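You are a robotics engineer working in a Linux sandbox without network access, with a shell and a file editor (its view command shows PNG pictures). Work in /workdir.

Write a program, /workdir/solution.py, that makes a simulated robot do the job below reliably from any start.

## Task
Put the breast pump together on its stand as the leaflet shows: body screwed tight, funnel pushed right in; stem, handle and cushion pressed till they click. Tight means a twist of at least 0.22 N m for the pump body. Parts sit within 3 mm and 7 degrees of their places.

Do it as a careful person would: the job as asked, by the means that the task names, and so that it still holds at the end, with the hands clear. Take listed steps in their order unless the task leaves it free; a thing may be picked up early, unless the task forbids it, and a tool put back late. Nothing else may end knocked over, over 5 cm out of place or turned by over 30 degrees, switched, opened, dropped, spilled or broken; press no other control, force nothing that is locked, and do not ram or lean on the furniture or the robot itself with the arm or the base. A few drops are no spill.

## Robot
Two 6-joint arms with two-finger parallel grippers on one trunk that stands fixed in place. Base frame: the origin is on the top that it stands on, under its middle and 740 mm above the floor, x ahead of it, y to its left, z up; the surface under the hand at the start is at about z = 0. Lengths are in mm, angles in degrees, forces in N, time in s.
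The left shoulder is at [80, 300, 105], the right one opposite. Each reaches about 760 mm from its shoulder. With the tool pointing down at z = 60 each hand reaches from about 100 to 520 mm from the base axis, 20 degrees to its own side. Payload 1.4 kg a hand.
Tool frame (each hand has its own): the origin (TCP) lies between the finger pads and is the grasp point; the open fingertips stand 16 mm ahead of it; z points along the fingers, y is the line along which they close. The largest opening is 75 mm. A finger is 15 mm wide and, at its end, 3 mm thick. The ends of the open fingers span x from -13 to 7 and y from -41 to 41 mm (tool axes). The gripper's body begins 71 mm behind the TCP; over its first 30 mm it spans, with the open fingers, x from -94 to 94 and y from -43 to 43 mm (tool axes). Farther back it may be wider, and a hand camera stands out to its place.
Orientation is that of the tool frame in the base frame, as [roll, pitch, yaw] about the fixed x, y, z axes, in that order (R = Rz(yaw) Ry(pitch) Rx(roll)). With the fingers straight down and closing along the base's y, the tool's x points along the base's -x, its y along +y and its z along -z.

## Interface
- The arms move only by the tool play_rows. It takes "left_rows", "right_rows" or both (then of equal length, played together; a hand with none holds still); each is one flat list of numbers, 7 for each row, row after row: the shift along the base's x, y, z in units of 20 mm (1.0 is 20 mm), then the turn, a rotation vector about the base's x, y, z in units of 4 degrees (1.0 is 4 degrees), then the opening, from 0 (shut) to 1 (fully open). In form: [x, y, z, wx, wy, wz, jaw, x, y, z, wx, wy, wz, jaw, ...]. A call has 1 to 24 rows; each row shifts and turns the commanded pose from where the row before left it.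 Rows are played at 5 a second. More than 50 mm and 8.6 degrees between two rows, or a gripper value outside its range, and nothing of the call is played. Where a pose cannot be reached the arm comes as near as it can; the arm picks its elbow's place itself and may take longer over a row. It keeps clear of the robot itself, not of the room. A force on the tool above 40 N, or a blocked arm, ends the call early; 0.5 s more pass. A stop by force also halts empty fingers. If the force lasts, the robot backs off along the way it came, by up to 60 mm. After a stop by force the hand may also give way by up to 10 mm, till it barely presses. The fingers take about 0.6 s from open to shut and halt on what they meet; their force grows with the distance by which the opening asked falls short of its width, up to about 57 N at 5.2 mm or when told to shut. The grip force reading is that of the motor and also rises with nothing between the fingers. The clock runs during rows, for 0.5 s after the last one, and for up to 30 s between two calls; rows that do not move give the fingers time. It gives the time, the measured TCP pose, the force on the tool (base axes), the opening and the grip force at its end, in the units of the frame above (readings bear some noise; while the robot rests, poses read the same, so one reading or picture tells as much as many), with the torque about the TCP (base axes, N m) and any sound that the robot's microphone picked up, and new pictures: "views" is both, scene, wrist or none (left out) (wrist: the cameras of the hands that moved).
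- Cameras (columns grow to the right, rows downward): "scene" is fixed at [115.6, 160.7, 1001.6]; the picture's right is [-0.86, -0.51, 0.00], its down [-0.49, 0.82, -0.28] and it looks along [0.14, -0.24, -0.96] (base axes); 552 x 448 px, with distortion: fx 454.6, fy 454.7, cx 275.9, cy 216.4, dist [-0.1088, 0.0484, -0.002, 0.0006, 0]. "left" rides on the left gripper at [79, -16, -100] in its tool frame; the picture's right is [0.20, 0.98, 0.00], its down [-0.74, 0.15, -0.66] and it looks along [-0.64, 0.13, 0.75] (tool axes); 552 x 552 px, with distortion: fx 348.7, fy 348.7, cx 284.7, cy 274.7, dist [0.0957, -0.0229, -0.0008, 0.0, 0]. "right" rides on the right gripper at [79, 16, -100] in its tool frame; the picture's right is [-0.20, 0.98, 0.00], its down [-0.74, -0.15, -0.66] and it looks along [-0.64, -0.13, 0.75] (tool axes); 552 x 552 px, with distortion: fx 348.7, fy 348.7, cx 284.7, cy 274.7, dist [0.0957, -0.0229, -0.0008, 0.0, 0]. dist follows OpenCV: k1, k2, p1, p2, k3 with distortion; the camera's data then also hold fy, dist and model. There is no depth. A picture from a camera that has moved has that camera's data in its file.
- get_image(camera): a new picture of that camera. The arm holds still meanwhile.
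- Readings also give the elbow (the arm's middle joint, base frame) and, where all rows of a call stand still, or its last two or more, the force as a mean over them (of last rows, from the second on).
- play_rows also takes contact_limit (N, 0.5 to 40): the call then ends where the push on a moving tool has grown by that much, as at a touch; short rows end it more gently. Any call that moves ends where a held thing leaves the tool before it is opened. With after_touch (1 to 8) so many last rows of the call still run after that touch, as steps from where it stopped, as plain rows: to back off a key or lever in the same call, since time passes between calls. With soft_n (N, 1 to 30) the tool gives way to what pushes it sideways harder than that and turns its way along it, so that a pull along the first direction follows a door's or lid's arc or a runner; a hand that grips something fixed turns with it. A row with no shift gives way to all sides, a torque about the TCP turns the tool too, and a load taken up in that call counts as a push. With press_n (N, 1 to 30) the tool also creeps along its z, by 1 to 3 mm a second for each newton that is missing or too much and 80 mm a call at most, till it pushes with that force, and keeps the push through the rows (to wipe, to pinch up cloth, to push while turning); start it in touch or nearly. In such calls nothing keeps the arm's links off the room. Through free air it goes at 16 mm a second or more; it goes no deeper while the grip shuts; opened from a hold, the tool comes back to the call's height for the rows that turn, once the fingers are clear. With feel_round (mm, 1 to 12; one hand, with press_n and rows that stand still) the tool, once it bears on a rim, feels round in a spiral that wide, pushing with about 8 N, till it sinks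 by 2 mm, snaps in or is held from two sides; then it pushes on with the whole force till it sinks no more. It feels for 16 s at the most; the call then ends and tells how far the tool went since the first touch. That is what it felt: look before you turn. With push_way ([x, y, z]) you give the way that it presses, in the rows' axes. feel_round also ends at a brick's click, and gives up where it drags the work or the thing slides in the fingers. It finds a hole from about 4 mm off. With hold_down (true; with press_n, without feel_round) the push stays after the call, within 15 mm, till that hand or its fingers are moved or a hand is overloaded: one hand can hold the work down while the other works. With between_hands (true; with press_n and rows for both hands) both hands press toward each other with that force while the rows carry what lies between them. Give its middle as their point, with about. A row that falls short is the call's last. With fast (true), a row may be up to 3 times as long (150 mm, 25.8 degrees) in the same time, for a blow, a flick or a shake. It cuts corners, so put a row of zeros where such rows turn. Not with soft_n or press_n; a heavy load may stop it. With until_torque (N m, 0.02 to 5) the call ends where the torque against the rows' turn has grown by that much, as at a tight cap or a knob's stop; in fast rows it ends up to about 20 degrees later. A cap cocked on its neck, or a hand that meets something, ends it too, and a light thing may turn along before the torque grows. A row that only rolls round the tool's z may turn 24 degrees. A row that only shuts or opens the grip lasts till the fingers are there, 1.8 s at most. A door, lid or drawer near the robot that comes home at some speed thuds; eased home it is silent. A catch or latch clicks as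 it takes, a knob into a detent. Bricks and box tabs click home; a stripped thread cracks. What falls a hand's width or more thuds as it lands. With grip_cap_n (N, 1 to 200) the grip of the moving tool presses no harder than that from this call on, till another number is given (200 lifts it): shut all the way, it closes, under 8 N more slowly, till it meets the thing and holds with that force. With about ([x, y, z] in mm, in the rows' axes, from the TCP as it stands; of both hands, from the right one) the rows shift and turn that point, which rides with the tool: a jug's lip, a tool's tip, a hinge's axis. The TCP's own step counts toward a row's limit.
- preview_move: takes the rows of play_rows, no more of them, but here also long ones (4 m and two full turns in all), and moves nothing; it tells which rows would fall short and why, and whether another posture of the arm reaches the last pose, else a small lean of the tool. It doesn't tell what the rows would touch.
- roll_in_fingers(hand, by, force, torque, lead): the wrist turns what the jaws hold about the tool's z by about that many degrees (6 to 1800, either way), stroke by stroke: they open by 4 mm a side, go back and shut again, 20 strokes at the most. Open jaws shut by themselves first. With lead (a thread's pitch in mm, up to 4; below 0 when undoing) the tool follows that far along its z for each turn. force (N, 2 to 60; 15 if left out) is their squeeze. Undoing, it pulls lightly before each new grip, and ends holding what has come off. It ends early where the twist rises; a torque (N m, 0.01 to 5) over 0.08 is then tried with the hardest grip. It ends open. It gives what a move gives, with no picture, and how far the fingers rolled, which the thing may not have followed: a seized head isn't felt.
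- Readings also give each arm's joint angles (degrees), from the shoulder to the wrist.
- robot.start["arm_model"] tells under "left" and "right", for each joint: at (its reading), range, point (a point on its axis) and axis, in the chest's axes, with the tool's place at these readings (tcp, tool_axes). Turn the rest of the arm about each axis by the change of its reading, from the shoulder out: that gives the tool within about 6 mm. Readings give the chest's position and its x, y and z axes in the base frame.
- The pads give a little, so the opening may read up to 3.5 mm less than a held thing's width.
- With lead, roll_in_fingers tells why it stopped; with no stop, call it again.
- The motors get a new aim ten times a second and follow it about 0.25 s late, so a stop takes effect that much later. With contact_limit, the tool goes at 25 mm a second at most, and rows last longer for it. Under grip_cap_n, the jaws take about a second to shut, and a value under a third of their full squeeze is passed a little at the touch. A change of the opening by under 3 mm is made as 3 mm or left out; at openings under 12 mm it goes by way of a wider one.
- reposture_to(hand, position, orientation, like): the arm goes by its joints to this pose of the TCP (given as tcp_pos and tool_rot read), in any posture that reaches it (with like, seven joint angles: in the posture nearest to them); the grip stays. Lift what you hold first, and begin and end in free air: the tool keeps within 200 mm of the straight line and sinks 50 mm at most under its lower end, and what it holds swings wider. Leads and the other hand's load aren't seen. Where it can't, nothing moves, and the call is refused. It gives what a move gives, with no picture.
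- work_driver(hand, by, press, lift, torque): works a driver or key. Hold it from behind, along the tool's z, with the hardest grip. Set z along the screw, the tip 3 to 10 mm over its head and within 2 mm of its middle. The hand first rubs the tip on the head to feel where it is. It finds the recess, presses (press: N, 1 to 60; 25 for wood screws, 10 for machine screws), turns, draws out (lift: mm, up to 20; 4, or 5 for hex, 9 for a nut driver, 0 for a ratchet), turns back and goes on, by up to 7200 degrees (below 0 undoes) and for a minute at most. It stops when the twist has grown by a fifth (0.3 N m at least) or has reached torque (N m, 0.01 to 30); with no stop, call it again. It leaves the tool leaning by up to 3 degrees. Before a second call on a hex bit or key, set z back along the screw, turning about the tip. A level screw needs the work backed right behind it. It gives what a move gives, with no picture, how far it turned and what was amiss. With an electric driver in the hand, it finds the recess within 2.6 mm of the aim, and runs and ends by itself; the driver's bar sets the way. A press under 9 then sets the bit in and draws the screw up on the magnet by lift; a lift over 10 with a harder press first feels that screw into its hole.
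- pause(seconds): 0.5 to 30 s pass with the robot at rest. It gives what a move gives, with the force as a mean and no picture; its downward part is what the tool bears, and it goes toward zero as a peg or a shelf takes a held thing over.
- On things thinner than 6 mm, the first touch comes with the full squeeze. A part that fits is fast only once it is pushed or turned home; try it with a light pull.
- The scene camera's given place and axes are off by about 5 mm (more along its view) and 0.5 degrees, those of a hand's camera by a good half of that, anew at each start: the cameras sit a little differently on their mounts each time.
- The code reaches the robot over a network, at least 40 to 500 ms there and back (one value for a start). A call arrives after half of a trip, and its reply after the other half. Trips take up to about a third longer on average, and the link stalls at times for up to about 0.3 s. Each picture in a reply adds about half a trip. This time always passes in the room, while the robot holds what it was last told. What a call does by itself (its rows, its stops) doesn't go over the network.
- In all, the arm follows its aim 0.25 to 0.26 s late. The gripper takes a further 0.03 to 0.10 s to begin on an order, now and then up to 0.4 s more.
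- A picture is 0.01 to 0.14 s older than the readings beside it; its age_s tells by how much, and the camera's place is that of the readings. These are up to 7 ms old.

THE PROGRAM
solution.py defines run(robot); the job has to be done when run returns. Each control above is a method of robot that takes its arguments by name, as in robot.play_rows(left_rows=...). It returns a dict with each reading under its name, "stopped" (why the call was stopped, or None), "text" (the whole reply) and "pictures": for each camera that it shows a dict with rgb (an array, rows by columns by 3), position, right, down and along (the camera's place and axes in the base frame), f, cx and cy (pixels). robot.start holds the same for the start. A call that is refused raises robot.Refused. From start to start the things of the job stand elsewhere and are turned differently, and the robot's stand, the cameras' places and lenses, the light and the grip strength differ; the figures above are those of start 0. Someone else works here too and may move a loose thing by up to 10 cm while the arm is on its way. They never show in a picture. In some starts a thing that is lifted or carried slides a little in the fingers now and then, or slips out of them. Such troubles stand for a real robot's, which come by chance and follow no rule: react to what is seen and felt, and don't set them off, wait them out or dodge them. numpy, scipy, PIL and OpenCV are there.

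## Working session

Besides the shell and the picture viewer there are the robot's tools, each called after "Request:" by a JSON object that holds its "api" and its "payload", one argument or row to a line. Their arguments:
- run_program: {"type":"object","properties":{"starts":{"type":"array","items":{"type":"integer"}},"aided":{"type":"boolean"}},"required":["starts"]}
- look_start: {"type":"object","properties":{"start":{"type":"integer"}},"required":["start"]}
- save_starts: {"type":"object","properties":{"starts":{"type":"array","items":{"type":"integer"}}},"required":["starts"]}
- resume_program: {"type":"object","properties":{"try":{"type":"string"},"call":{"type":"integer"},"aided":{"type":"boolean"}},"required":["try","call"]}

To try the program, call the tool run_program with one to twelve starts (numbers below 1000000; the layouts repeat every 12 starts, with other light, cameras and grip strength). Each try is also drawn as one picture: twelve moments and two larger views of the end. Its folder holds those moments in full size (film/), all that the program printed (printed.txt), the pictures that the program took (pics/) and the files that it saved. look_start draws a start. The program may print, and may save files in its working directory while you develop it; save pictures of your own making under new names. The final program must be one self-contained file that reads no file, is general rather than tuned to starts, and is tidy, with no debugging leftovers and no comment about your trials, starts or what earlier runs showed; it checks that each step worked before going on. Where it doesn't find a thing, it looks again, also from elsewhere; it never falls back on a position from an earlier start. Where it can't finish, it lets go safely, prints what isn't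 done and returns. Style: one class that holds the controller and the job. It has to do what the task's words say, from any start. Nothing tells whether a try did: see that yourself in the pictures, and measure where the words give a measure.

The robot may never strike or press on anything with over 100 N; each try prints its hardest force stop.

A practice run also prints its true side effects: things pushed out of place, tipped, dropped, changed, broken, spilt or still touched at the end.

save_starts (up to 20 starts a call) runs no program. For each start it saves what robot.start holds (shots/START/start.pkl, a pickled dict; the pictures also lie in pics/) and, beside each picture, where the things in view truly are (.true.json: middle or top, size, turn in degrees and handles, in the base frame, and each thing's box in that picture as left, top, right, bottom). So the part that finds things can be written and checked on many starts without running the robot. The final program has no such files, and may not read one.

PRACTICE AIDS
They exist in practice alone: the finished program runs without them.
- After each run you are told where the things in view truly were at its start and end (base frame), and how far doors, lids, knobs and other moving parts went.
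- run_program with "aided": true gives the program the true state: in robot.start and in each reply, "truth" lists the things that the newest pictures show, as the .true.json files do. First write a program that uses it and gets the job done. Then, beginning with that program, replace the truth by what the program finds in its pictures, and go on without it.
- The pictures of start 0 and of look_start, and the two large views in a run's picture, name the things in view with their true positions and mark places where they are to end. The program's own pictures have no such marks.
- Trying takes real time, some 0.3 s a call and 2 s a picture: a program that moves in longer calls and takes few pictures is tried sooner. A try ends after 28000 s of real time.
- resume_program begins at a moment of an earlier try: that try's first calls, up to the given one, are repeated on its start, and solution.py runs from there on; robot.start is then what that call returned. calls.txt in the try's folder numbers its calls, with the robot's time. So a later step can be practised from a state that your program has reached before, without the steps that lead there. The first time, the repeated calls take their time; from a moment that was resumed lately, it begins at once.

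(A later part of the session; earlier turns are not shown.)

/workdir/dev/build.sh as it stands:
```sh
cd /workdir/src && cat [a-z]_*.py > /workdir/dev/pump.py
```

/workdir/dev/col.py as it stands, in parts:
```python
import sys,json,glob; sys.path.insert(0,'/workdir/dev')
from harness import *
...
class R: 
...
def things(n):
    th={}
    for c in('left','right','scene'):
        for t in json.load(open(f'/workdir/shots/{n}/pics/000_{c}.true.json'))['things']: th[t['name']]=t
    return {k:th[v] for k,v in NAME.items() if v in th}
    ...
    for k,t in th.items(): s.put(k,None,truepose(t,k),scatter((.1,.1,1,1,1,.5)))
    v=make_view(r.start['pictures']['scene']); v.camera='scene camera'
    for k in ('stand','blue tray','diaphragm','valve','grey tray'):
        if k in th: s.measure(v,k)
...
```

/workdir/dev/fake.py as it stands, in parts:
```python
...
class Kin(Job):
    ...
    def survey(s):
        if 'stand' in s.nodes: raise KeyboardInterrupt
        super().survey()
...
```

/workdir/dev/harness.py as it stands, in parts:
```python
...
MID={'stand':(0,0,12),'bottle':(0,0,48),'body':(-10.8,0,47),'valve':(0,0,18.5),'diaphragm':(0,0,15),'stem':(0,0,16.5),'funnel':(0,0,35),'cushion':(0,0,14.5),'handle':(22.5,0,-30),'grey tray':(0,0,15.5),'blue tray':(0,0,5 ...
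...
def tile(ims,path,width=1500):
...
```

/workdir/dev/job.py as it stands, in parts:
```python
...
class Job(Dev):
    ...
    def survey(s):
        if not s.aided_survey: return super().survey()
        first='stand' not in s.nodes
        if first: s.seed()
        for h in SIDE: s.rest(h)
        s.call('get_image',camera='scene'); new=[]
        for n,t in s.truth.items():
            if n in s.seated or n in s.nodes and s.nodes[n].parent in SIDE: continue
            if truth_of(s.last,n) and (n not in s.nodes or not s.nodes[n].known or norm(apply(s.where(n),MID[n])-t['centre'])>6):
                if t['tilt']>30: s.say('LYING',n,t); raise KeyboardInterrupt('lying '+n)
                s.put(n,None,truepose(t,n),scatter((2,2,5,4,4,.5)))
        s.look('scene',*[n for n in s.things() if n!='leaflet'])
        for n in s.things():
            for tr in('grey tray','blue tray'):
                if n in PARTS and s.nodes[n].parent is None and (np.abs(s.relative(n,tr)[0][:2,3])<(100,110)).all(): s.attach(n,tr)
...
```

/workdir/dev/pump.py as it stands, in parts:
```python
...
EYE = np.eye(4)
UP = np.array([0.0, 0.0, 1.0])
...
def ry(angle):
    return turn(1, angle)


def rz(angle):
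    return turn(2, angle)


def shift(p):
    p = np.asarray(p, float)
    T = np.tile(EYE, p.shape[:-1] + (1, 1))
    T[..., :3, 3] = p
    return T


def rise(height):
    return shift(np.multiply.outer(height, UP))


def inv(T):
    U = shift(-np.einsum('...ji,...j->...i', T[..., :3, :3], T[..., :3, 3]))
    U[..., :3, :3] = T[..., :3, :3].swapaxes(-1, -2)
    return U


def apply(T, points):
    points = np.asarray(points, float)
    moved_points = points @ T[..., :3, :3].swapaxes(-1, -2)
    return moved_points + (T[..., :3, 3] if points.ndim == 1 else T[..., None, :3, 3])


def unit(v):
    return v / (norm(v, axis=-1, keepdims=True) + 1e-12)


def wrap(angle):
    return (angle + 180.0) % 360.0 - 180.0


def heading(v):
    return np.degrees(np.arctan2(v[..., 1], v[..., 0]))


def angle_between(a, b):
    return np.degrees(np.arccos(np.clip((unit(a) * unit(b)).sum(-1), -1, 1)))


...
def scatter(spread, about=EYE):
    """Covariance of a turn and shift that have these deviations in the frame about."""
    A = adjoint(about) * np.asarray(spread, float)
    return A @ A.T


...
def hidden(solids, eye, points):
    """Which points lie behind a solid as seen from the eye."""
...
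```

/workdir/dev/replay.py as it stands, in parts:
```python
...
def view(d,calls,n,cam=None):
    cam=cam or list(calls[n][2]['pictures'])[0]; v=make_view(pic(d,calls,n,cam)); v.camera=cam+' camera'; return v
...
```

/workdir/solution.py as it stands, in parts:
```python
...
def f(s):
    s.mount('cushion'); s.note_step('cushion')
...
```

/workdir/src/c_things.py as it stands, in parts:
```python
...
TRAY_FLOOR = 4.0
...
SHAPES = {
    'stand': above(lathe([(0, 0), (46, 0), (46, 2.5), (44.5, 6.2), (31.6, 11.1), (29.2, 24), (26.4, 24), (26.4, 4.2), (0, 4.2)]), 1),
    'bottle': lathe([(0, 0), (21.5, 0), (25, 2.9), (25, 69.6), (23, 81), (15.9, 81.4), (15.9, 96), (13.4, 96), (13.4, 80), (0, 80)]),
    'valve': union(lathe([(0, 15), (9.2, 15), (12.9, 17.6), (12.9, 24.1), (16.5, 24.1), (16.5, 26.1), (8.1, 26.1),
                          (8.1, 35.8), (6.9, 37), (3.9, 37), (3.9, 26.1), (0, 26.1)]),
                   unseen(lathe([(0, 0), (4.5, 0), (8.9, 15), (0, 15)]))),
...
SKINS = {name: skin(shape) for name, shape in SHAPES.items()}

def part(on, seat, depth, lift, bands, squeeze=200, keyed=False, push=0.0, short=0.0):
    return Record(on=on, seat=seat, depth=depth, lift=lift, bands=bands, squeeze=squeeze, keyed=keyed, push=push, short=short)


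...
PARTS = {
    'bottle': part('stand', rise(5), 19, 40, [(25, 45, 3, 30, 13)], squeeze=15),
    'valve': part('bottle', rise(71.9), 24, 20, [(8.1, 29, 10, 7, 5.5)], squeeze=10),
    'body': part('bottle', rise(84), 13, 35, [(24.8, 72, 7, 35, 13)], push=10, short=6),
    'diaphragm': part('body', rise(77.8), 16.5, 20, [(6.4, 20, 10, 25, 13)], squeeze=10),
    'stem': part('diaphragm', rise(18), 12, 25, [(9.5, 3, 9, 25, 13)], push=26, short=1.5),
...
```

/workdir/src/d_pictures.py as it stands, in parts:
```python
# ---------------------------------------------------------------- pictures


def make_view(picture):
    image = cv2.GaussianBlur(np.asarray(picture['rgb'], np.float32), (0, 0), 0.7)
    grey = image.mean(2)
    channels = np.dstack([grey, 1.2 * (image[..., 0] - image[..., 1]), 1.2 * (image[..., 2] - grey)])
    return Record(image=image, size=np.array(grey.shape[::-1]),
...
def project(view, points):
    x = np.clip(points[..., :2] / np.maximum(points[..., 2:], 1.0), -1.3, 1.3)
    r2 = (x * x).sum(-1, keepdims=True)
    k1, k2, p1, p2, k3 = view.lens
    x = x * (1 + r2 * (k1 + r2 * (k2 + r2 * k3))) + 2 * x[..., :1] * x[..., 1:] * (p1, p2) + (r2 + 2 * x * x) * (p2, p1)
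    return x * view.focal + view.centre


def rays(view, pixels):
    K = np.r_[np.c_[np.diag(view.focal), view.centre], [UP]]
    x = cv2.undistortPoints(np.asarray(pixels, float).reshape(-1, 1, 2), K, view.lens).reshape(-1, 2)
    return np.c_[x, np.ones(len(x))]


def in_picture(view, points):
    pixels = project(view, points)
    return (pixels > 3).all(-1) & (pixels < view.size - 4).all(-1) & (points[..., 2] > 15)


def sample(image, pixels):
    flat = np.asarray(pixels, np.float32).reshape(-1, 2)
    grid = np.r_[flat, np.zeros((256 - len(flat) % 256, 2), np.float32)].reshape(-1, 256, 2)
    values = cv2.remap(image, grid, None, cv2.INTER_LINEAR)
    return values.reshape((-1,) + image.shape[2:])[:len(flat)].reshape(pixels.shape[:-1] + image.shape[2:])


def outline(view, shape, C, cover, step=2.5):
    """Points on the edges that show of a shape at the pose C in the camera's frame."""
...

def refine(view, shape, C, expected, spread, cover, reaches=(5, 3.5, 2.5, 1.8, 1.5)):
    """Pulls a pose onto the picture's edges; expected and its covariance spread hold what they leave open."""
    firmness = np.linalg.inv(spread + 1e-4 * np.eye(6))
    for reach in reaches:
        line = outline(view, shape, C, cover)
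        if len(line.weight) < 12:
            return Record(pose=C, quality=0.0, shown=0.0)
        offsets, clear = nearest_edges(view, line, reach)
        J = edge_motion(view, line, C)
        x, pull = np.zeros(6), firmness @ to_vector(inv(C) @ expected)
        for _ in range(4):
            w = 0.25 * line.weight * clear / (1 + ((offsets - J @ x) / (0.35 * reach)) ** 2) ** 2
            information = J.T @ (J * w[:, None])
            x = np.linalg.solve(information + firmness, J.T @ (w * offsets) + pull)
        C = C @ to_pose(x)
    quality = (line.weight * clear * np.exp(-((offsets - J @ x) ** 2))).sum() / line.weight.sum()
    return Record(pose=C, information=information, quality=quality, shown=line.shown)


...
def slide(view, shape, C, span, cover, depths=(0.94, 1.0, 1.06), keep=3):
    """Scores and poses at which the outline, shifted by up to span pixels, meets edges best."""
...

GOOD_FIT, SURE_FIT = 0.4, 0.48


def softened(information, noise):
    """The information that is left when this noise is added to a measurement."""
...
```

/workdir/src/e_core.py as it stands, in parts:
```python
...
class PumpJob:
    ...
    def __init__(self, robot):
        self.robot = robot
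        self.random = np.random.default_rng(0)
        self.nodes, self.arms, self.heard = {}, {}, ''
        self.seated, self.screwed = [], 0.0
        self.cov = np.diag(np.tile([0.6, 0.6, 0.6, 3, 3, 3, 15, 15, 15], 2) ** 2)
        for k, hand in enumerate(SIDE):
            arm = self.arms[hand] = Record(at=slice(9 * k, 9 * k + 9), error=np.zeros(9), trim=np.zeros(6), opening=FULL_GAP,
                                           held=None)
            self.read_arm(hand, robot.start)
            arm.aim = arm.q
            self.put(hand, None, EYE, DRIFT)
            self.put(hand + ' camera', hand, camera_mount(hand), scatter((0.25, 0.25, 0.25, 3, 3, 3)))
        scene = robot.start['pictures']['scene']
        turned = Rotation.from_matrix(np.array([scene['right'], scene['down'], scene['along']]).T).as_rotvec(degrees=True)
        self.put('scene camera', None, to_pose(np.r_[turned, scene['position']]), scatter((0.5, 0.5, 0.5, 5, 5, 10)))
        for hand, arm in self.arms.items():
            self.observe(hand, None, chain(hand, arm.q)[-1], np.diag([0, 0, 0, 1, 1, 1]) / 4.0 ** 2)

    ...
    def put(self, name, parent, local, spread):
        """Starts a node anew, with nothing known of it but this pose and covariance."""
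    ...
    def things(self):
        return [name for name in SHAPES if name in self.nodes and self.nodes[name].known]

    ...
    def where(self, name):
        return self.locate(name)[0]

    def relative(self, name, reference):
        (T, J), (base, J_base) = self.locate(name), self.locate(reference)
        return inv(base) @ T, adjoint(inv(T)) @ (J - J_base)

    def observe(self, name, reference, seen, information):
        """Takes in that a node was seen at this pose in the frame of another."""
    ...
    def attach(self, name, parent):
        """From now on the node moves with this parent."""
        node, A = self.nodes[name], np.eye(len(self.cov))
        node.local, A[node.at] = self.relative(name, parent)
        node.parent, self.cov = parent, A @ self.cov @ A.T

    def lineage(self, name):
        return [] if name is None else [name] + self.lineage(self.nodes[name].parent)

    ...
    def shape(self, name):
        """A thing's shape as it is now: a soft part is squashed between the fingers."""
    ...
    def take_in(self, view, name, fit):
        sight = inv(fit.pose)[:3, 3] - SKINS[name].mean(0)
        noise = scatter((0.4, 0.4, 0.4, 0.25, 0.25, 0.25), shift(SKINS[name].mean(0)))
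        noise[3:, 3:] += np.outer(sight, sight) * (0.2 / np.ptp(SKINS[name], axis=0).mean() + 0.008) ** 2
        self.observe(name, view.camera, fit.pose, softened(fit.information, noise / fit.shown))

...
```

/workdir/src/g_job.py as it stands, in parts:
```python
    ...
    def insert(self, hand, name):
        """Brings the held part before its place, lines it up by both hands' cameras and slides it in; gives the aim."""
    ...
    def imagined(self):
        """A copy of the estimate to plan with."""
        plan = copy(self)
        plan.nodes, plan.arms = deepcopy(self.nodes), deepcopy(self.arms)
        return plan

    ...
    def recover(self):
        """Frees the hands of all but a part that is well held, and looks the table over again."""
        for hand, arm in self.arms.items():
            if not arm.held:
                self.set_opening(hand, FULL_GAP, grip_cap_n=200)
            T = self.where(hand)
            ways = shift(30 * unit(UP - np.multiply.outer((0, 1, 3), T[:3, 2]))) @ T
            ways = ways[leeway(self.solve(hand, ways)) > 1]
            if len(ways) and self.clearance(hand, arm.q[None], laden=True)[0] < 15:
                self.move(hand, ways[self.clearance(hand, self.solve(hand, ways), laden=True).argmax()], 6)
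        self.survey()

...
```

```bash
cd /workdir; cat > src/f_search.py <<'E'

    # ------------------------------------------------------------ finding things

    def bare(self, view):
        """Which pixels show neither an arm nor a known thing that stands up from the table."""
        W, mask = inv(self.where(view.camera)), np.ones(view.image.shape[:2], np.uint8)
        balls = self.cover(view, None).balls
        for (x, y), ball in zip(project(view, balls[:, :3]), balls):
            if norm(ball[:2]) < 1.3 * ball[2]:
                cv2.circle(mask, (int(x), int(y)), int(view.focal[0] * ball[3] / ball[2]), 0, -1)
        for name in self.things():
            points = apply(W @ self.where(name), SKINS[name])
            if name not in TRAYS and points[:, 2].max() > 20:
                cv2.fillConvexPoly(mask, cv2.convexHull(project(view, points[points[:, 2] > 20]).astype(np.int32)), 0)
        return mask.astype(np.float32)

    def merit(self, view, name, fit):
        """How well a fit explains the picture, by its edges and by the colour inside them."""
        if fit.shown < 0.35:
            return 0.0
        pixels = silhouette(view, SHAPES[name], fit.pose, SKINS[name])
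        free = sample(view.bare, pixels)
        share = sample(likeness(view, name), pixels) @ free / max(free.sum(), 1)
        return fit.quality * min(1, share / 0.6) * min(1, 0.6 + 0.5 * fit.shown)

    def try_pose(self, view, name, parent, local, spread):
        """Fits a thing that is supposed to be at this pose."""
        self.put(name, parent, local, spread)
        C, J = self.relative(name, view.camera)
        reaches = (8,) * (np.ptp(SKINS[name]) > 200) + REACHES
        fit = refine(view, SHAPES[name], C, C, 4 * J @ self.cov @ J.T + scatter((1,) * 6), self.cover(view, name), reaches)
        self.nodes[name].known = False
        fit.merit, fit.guess = self.merit(view, name, fit), (parent, local, spread)
        return fit

    def floor(self, point):
        """The tray under a point, if there is one, and the height of what a thing would rest on there."""
        for name in TRAYS:
            if name in self.things() and (np.abs(apply(inv(self.where(name)), point)[:2]) < (97, 107)).all():
                return name, TRAY_FLOOR
        return None, 0.0

    def guesses(self, view, name, attitude):
        """Scores and poses at which a thing in this attitude may stand, by its colour and then by its outline."""
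        camera, middle, found = self.where(view.camera), apply(attitude.pose, SKINS[name].mean(0)), []
        W, cover, radius = inv(camera), self.cover(view, name), 0.3 * np.sort(np.ptp(SKINS[name], axis=0))[1]
        places = (TABLE + (200, 0, 0) if name == 'leaflet' else TABLE) + UP * middle[2]
        for place in coloured_spots(view, name, W, places, radius):
            yaws = heading(place) + attitude.yaws
            for T in shift(place) @ rz(yaws) @ shift(-middle) @ attitude.pose:
                span = (radius + 10) * view.focal[0] / apply(W, place)[2]
                for score, C in slide(view, SHAPES[name], W @ T, span, cover, depths=(1.0,), keep=1):
                    ray = apply(camera @ C, SKINS[name].mean(0)) - camera[:3, 3]
                    spot = camera[:3, 3] + ray * (middle[2] - camera[2, 3]) / ray[2]
                    found.append((score, shift(spot - place + UP * (name in PARTS) * self.floor(spot)[1]) @ T))
        return sorted(found, key=lambda guess: -guess[0])[:10]

    def turned_by_load(self, view, name, fit):
        """The fit of a tray, turned so that what belongs on it shows in its place; no merit if nothing does."""
        load, options = [part for part in PARTS if self.nodes[part].parent == name and self.nodes[part].known], []
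        for angle in range(0, 360, 90):
            plan = self.imagined()
            parent, local, spread = fit.guess
            turned = plan.try_pose(view, name, parent, local @ rz(angle), spread)
            if turned.merit > 0.7 * fit.merit:
                plan.accept(view, name, turned)
                merits = [plan.imagined().try_pose(view, part, name, self.nodes[part].local, ON_TRAY).merit for part in load]
                same = angle_between(local[:3, :3] @ rz(angle)[:3, 0], self.nodes[name].local[:3, 0]) < 45
                options.append((sum(max(merit - 0.3, 0) for merit in merits) + 0.2 * (same and name in self.met), turned))
        options.sort(key=lambda option: -option[0])
        self.note('load', name, [round(o[0], 2) for o in options])
        if not options or options[0][0] < 0.12 + sum(option[0] for option in options[1:2]):
            return Record(merit=0.0)
        return options[0][1]

    def accept(self, view, name, fit):
        self.put(name, *fit.guess)
        self.take_in(view, name, fit)
        tray = self.floor(self.where(name)[:3, 3])[0]
        if name in PARTS and tray:
            self.attach(name, tray)

    def find(self, view, name):
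        """Searches a picture for a thing, first in its likelier attitudes."""
        view.bare = self.bare(view)
        for attitudes in ATTITUDES[name]:
            plan = self.imagined()
            fits = [plan.try_pose(view, name, None, T, scatter(attitude.spread, inv(T) @ shift(T[:3, 3])))
                    for attitude in attitudes for _, T in self.guesses(view, name, attitude)]
            fit = max(fits, key=lambda f: f.merit, default=Record(merit=0.0))
            self.note_find(view, name, fits)
            if name in TRAYS and fit.merit > FOUND:
                fit = self.turned_by_load(view, name, fit)
            if fit.merit > FOUND:
                self.accept(view, name, fit)
                self.met.add(name)
                return
E
cat >> src/d_pictures.py <<'E'

def silhouette(view, shape, C, points):
    """Pixels spread over the area that a shape covers."""
    corners = project(view, apply(C, points))
    low, high = np.clip([corners.min(0), corners.max(0)], 0, view.size - 1)
    pixels = np.linspace(0, 1, 16)[np.indices((16, 16)).reshape(2, -1).T] * (high - low) + low
    return pixels[hidden([(C @ frame, solid) for frame, solid in shape.solids], np.zeros(3), 3000 * rays(view, pixels))]


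def white_balance(view, table):
    """Gives the view its tints (red and blue against green, 0 for white) and shades, by the table at these points."""
    level = np.log(view.image + 10)
    tint = level[..., ::2] - level[..., 1:2]
    known = sample(np.dstack([tint, level[..., 1]]), project(view, table[in_picture(view, table)]))
    known = known[known[:, 2] > np.percentile(known[:, 2], 90) - 0.8]
    known = np.median(known[known[:, :2].sum(1) <= np.percentile(known[:, :2].sum(1), 40)], 0)
    view.tint, view.shade, view.likeness = tint - known[:2] + TABLE_TINT, level[..., 1] - known[2], {}


def likeness(view, name):
    """How much each pixel has the colour of a thing."""
    if name not in view.likeness:
        if name in TINTS:
            red, blue = unit(np.array(TINTS[name]))
            along, across = view.tint @ (red, blue), view.tint @ (-blue, red)
            match = np.clip(4 * along / norm(TINTS[name]) - 1, 0, 1) * np.exp(-(across / (0.04 + 0.3 * np.abs(along))) ** 2)
        else:
            match = np.clip((view.tint.sum(2) + 0.095) / 0.04, 0, 1) * np.clip((0.2 - norm(view.tint, axis=2)) / 0.05, 0, 1)
        view.likeness[name] = (match * np.clip((view.shade + 1.8) / 0.4, 0, 1)).astype(np.float32)
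    return view.likeness[name]


def coloured_spots(view, name, W, places, radius):
    """Those of the places, spaced apart, round which the picture has a thing's colour; W leads into the camera's frame."""
    places = places[in_picture(view, apply(W, places))]
    points = apply(W, places)
    ring = rz(np.arange(0, 360, 45))[:, :2, 0]
    pixels = project(view, points)[:, None] + np.r_[0.4 * ring, ring, 2.6 * ring] * radius * view.focal[0] / points[:, None, 2:]
    free = sample(view.bare, pixels)
    match = sample(likeness(view, name), pixels) * free
    inside = match[:, :16].sum(1) / np.maximum(free[:, :16].sum(1), 9)
    score, spots = np.where(inside > 0.4, inside - 0.4 * match[:, 16:].mean(1), 0), []
    while len(spots) < (8 if name in TINTS or radius > 40 else 30) and score.max(initial=0) > 0:
        spots.append(places[score.argmax()])
        score[norm(places - spots[-1], axis=1) < radius + 10] = 0
    return spots

E
python - <<'E'
def sub(f,a,b):
    t=open(f).read(); assert t.count(a)==1,(f,a,t.count(a)); open(f,'w').write(t.replace(a,b))
c,d,e,g='src/c_things.py','src/d_pictures.py','src/e_core.py','src/g_job.py'
sub(d,"reaches=(5, 3.5, 2.5, 1.8, 1.5)):","reaches=REACHES):")
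sub(d,"# ---------------------------------------------------------------- pictures\n","\n\n# ---------------------------------------------------------------- pictures\n\nREACHES = (5, 3.5, 2.5, 1.8, 1.5)\nGOOD_FIT, SURE_FIT, FOUND = 0.4, 0.48, 0.36\n")
sub(d,"GOOD_FIT, SURE_FIT = 0.4, 0.48\n\n\n","")
sub(c,"""def part(on, seat""",'''def attitude(name, turned=EYE, lifted=0.0, yaws=(0,), tilt=1.0):
    """A way in which a thing may rest on the table, with the yaws that look different and how sure its pose is."""
    pose = rise(lifted - apply(turned, SKINS[name])[:, 2].min() * (turned is not EYE)) @ turned
    return Record(pose=pose, yaws=np.array(yaws), spread=(tilt, tilt, 10, 15, 15, 1 + tilt / 4))


ROUND = range(0, 360, 20)
# For each thing, groups of attitudes, the likelier ones first.
ATTITUDES = {name: [[attitude(name)]] for name in SHAPES}
ATTITUDES['leaflet'] = [[attitude('leaflet', yaws=range(-135, -44, 5))]]
ATTITUDES['body'] = [[attitude('body', yaws=ROUND)]]
ATTITUDES['handle'] = [[attitude('handle', lifted=82, yaws=ROUND)]]
ATTITUDES['valve'] = [[attitude('valve')] + [attitude('valve', ry(tilt), yaws=range(0, 360, 30), tilt=10) for tilt in (30, 59)]]
TRAYS = {'grey tray': {'bottle': (60, 55, 4), 'body': (-34, 45, 4)},
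         'blue tray': {'funnel': (-52, 5, 4), 'handle': (-2.5, 68, 86), 'cushion': (50, -8, 4), 'stem': (5, -72, 4)}}
ATTITUDES.update({name: [[attitude(name, yaws=range(0, 90, 5))]] for name in TRAYS})
ON_TRAY = scatter((0.5, 0.5, 4, 2, 2, 0.7))
TABLE = np.stack(np.meshgrid(np.arange(40, 600, 8), np.arange(-620, 640, 8), 0.0), -1).reshape(-1, 3)
TABLE_TINT = np.array([-0.05, -0.07], np.float32)
TINTS = {'stand': (0.15, 0.31), 'handle': (0.15, 0.31), 'valve': (0.09, -0.56), 'diaphragm': (-0.22, 0), 'cushion': (0.28, 0.04),
         'blue tray': (-0.15, 0.12)}


def part(on, seat''')
sub(e,"if name in self.nodes and self.nodes[name].known]","if all(self.nodes[n].known for n in self.lineage(name))]")
sub(e,"""        for hand, arm in self.arms.items():
            self.observe(hand, None,""","""        for name in SHAPES:
            self.put(name, None, EYE, ON_TRAY)
            self.nodes[name].known = False
        for tray, load in TRAYS.items():
            for name, spot in load.items():
                self.put(name, tray, shift(spot), ON_TRAY)
        for hand, arm in self.arms.items():
            self.observe(hand, None,""")
sub(e,"self.seated, self.screwed = [], 0.0","self.seated, self.met, self.screwed = [], set(), 0.0")
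sub(g,"plan.nodes, plan.arms = deepcopy(self.nodes), deepcopy(self.arms)","plan.nodes, plan.arms, plan.cov = deepcopy(self.nodes), deepcopy(self.arms), self.cov.copy()")
sub('dev/job.py',"first='stand' not in s.nodes","first=not s.nodes['stand'].known")
sub('dev/fake.py',"if 'stand' in s.nodes: raise","if s.nodes['stand'].known: raise")
E
cat > dev/s1.py <<'E'
import sys; sys.path.insert(0,'/workdir/dev')
from col import *
class S(PumpJob):
    def note(s,*a): s.o.append(str(a[2]))
    def note_find(s,view,name,fits):
        t=s.th.get(name); cam=s.where(view.camera)
        if not t: s.o.append(f'{name[:6]} unlisted {max([f.merit for f in fits],default=0):.2f}'); return
        e=np.array([norm(apply(cam@f.pose,MID[name])[:2]-t['centre'][:2]) for f in fits]); m=np.array([f.merit for f in fits]); ok=e<(40 if name in('leaflet',*TRAYS) else 28)
        s.o.append(f"{name[:4]} {m[ok].max(initial=0)*100:.0f}/{m[~ok].max(initial=0)*100:.0f}")
for n in sys.argv[1:] or sorted(os.listdir('shots'),key=int):
    r=R(n); s=S(r); s.th=things(n); s.o=[]; t=time.process_time()
    v=make_view(r.start['pictures']['scene']); v.camera='scene camera'; white_balance(v,apply(inv(s.where(v.camera)),TABLE[np.abs(TABLE[:,1])<450]))
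    for k in ('leaflet','blue tray','grey tray','stand','valve','diaphragm'):
        s.find(v,k)
        if k in s.things() and k in s.th:
            T=s.where(k); e=apply(T,MID[k])-s.th[k]['centre']; y=wrap(heading(T[:3,0])-s.th[k]['yaw'])*(k in('leaflet',*TRAYS))
            if norm(e)>28 or abs(y)>4: s.o.append(f'WRONG{e}{y:.0f}')
        elif k not in s.things(): s.o.append('NONE')
    print(n,*s.o,f'{time.process_time()-t:.0f}s',flush=True)
    im=v.rgb.copy()
    for k in s.things():
        for p in outline(v,SHAPES[k],s.relative(k,v.camera)[0],s.cover(v,k)).pixels.round().astype(int): im[p[1],p[0]]=(255,0,0)
    cv2.imwrite(f'/tmp/s_{n}.png',im[...,::-1])
E
sh dev/build.sh; (python dev/s1.py 0 1 2 3 4 5 & python dev/s1.py 6 7 8 9 10 11; wait)
```

```text
Traceback (most recent call last):
  File "/workdir/dev/s1.py", line 14, in <module>
    s.find(v,k)
    ~~~~~~^^^^^
  File "/workdir/dev/pump.py", line 1181, in find
    fits = [plan.try_pose(view, name, None, T, scatter(attitude.spread, inv(T) @ shift(T[:3, 3])))
            ~~~~~~~~~~~~~^^^^^^^^^^^^^^^^^^^^^^^^^^^^^^^^^^^^^^^^^^^^^^^^^^^^^^^^^^^^^^^^^^^^^^^^^
  File "/workdir/dev/pump.py", line 1123, in try_pose
    reaches = (8,) * (np.ptp(SKINS[name]) > 200) + REACHES
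              ~~~~~^~~~~~~~~~~~~~~~~~~~~~~~~~~~~
TypeError: can't multiply sequence by non-int of type 'numpy.bool'
Traceback (most recent call last):
  File "/workdir/dev/s1.py", line 14, in <module>
    s.find(v,k)
    ~~~~~~^^^^^
  File "/workdir/dev/pump.py", line 1181, in find
    fits = [plan.try_pose(view, name, None, T, scatter(attitude.spread, inv(T) @ shift(T[:3, 3])))
            ~~~~~~~~~~~~~^^^^^^^^^^^^^^^^^^^^^^^^^^^^^^^^^^^^^^^^^^^^^^^^^^^^^^^^^^^^^^^^^^^^^^^^^
  File "/workdir/dev/pump.py", line 1123, in try_pose
    reaches = (8,) * (np.ptp(SKINS[name]) > 200) + REACHES
              ~~~~~^~~~~~~~~~~~~~~~~~~~~~~~~~~~~
TypeError: can't multiply sequence by non-int of type 'numpy.bool'
```

```bash
cd /workdir; sed -i 's/reaches = (8,) \* (np.ptp(SKINS\[name\]) > 200) + REACHES/reaches = (8, *REACHES) if np.ptp(SKINS[name]) > 200 else REACHES/' src/f_search.py; sh dev/build.sh; export OMP_NUM_THREADS=1; (python dev/s1.py 0 1 2 3 4 5 & python dev/s1.py 6 7 8 9 10 11; wait) 2>&1 | tail -20
```

```text
0 leaf 90/59 blue 31/13 NONE grey 54/0 [np.float64(0.68), np.float64(0.0), 0.0] stan 73/0 valv 70/36 diap 80/0 3s
6 leaf 90/24 blue 35/38 [np.float64(0.0), np.float64(0.0), np.float64(0.0), 0.0] NONE grey 63/0 [np.float64(0.66), np.float64(0.0)] stan 68/24 valv 66/39 diap 75/0 4s
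1 leaf 94/69 blue 42/0 [np.float64(0.43), 0.0, np.float64(0.0), np.float64(0.0)] grey 67/0 [np.float64(0.71), np.float64(0.0)] stan 70/0 valv 74/0 diap 78/0 3s
7 leaf 83/60 blue 0/34 NONE grey 51/35 [np.float64(0.63), np.float64(0.0), np.float64(0.0), 0.0] stan 70/38 valv 72/41 diap 67/0 3s
2 leaf 85/54 blue 44/9 [np.float64(0.73), 0.0, np.float64(0.0), np.float64(0.0)] grey 65/27 [np.float64(0.75), np.float64(0.0)] stan 72/0 valv 68/41 diap 79/0 3s
8 leaf 90/62 blue 54/0 [np.float64(1.41), 0.0, np.float64(0.0), np.float64(0.0)] grey 45/26 [np.float64(0.3), np.float64(0.0)] stan 66/0 valv 71/46 diap 68/21 4s
3 leaf 90/61 blue 49/40 [np.float64(0.87), 0.0, np.float64(0.0), np.float64(0.0)] grey 70/0 [np.float64(0.62), np.float64(0.0), 0.0] stan 71/0 valv 75/53 diap 76/11 4s
9 leaf 88/53 blue 46/17 [np.float64(1.44), 0.0, np.float64(0.0), np.float64(0.0)] grey 65/0 [np.float64(0.7), np.float64(0.0)] stan 72/0 valv 70/46 diap 76/0 3s
4 leaf 88/71 blue 44/35 [np.float64(0.47), 0.0, np.float64(0.0), np.float64(0.0)] grey 56/0 [np.float64(0.5), np.float64(0.0), np.float64(0.0), 0.0] stan 68/0 valv 72/32 diap 68/0 4s
10 leaf 89/77 blue 49/0 [np.float64(1.24), 0.0, np.float64(0.0), np.float64(0.0)] grey 59/0 [np.float64(0.67), np.float64(0.0), np.float64(0.0)] stan 74/0 valv 56/40 diap 69/0 3s
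5 leaf 87/72 blue 37/34 [np.float64(0.89), 0.0, np.float64(0.0), np.float64(0.0)] grey 53/0 [np.float64(0.23), np.float64(0.0), 0.0] stan 69/0 valv 66/10 diap 82/0 3s
11 leaf 89/55 blue 49/0 [np.float64(0.82), np.float64(0.07), np.float64(0.0), np.float64(0.0)] grey 65/0 [np.float64(0.49), np.float64(0.0), np.float64(0.0), 0.0] stan 69/0 valv 75/46 diap 76/0 4s
```

```bash
cd /workdir; python - <<'E'
def sub(f,a,b):
    t=open(f).read(); assert t.count(a)==1,(f,a,t.count(a)); open(f,'w').write(t.replace(a,b))
c,d,e,f,g='src/c_things.py','src/d_pictures.py','src/e_core.py','src/f_search.py','src/g_job.py'
t=open(d).read(); a,b=t.index('def silhouette'),t.index('def white_balance')
open(d,'w').write(t[:a]+'''def silhouette(view, shape, C, points):
    """Pixels spread over and round a shape, and which of them it covers."""
    corners = project(view, apply(C, points))
    low, high = corners.min(0), corners.max(0)
    pixels = np.linspace(-0.25, 1.25, 24)[np.indices((24, 24)).reshape(2, -1).T] * (high - low) + low
    pixels = pixels[((pixels > 0) & (pixels < view.size - 1)).all(1)]
    return pixels, hidden([(C @ frame, solid) for frame, solid in shape.solids], np.zeros(3), 3000 * rays(view, pixels))


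'''+t[b:])
sub(f,"""        pixels = silhouette(view, SHAPES[name], fit.pose, SKINS[name])
        free = sample(view.bare, pixels)
        share = sample(likeness(view, name), pixels) @ free / max(free.sum(), 1)
        return fit.quality * min(1, share / 0.6) * min(1, 0.6 + 0.5 * fit.shown)
""","""        pixels, covered = silhouette(view, SHAPES[name], fit.pose, SKINS[name])
        free, match = sample(view.bare, pixels), sample(likeness(view, name), pixels)
        inside, outside = (match[k] @ free[k] / max(free[k].sum(), 1) for k in (covered, ~covered))
        return fit.quality * min(1, inside / 0.6) * min(1, 1.2 - outside * (name in TINTS)) * min(1, 0.6 + 0.5 * fit.shown)
""")
sub(f,"""            if name in TRAYS and fit.merit > FOUND:
                fit = self.turned_by_load(view, name, fit)
            if fit.merit > FOUND:
                self.accept(view, name, fit)
                self.met.add(name)
                return
""","""            if fit.merit > (0.28 if name in TRAYS else 0.6 if name == 'leaflet' else 0.48):
                fit = self.turned_by_load(view, name, fit) if name in TRAYS else fit
                if fit:
                    self.accept(view, name, fit)
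                    self.met.add(name)
                    return
""")
sub(f,"""        if not options or options[0][0] < 0.12 + sum(option[0] for option in options[1:2]):
            return Record(merit=0.0)
        return options[0][1]""","""        return options[0][1] if options and options[0][0] > 0.12 + sum(option[0] for option in options[1:2]) else None""")
sub(f,"shows in its place; no merit if nothing does.","shows in its place; None if that isn't plain.")
sub(f,"[round(o[0], 2) for o in options]","[int(o[0]*100) for o in options][:2]")
sub(d,"GOOD_FIT, SURE_FIT, FOUND = 0.4, 0.48, 0.36","GOOD_FIT, SURE_FIT = 0.4, 0.48")
E
sh dev/build.sh; export OMP_NUM_THREADS=1; (python dev/s1.py 0 6 7 10 $(seq 24 31) & python dev/s1.py $(seq 32 43); wait) 2>&1 | sort -n
```

```text
0 leaf 90/59 blue 31/12 [21, 0] grey 54/0 [67, 0] stan 74/0 valv 70/17 diap 81/0 3s
6 leaf 90/24 blue 35/38 [0, 0] NONE grey 63/0 [66, 0] stan 68/23 valv 66/25 diap 75/0 3s
7 leaf 83/60 blue 0/34 [0, 0] NONE grey 51/35 [62, 0] stan 70/38 valv 72/35 diap 67/0 4s
10 leaf 89/77 blue 49/0 [123, 0] grey 59/0 [66, 0] stan 74/0 valv 56/40 diap 69/0 4s
24 leaf 0/58 NONE blue 47/0 [66, 0] grey 57/13 [66, 0] stan 69/29 valv 71/40 diap 74/0 3s
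25 leaf 76/38 blue 59/50 [43, 0] WRONG[-14.97  24.56  -0.02]-1 grey 54/0 [32, 0] stand unlisted 0.00 NONE valv 73/31 diap 74/0 4s
26 leaf 91/65 blue 40/0 [98, 0] grey 56/0 [69, 0] stan 73/0 valv 65/49 diap 79/0 3s
27 leaf 83/55 blue 0/34 [0, 0] NONE grey 72/0 [71, 0] stan 72/0 valv 71/29 diap 80/14 3s
28 leaf 87/68 blue 45/15 [22, 0] grey 60/0 [36, 0] stan 64/9 valv 51/41 diap 67/13 4s
29 leaf 0/49 NONE blue 42/46 [0, 0] NONE grey 69/0 [58, 1] stan 0/33 NONE valv 67/53 diaphr unlisted 0.00 NONE 3s
30 leaf 92/30 blue 35/39 [0, 0] NONE grey 68/0 [72, 0] stan 69/27 valv 72/26 diap 73/0 4s
31 leaf 74/62 blue 0/36 [0, 0] NONE grey 67/36 [40, 0] stan 70/3 valv 70/21 diap 73/20 4s
32 leaf 86/43 blue 43/0 [72, 0] grey 54/0 [62, 0] stan 66/0 valv 75/0 diap 83/0 3s
33 leaf 84/54 blue 47/0 [91, 0] grey 59/0 [65, 0] stan 68/0 valv 72/35 diap 74/0 3s
34 leaf 85/63 blue 41/49 [0, 0] NONE grey 46/0 [21, 0] stan 75/20 valv 70/21 diap 78/0 3s
35 leaf 90/51 blue 0/49 [0, 0] NONE grey 50/0 [19, 6] WRONG[ -8.57 -18.69  -0.53]90 stan 69/22 valv 71/29 diap 74/0 3s
36 leaf 90/61 blue 41/30 [116, 0] grey 60/14 [66, 0] stan 70/0 valv 68/9 diap 75/0 3s
37 leaf 90/70 blue 39/14 [105, 0] grey 59/0 [66, 0] stan 70/0 valv 73/20 diap 75/0 3s
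38 leaf 90/64 blue 49/11 [120, 0] grey 63/0 [50, 0] stan 68/0 valv 69/43 diap 76/0 4s
39 leaf 87/64 blue 0/38 [0, 0] NONE grey 68/0 [68, 0] stan 70/8 valv 63/25 diap 72/0 3s
40 leaf 85/68 blue 46/18 [18, 0] grey 57/0 [34, 0] stan 66/0 valv 72/11 diap 64/0 4s
41 leaf 89/41 blue 38/19 [103, 0] grey 55/0 [71, 0] stan 69/0 valv 68/0 diap 78/0 3s
42 leaf 90/63 blue 56/40 [56, 0] grey 67/44 [33, 0] stan 67/0 valv 0/35 NONE diap 68/0 4s
43 leaf 76/0 blue 0/4 NONE grey 57/40 [31, 0] stan 67/17 valv 62/30 diap 73/0 3s
```

```bash
cd /workdir; python - <<'E'
import sys; sys.path.insert(0,'dev')
from harness import *
tile([cv2.imread(f'/tmp/s_{n}.png')[...,::-1] for n in (24,25,29,35,6,34)],'pics/m.png',1700)
E
```

```text
(no output)
```

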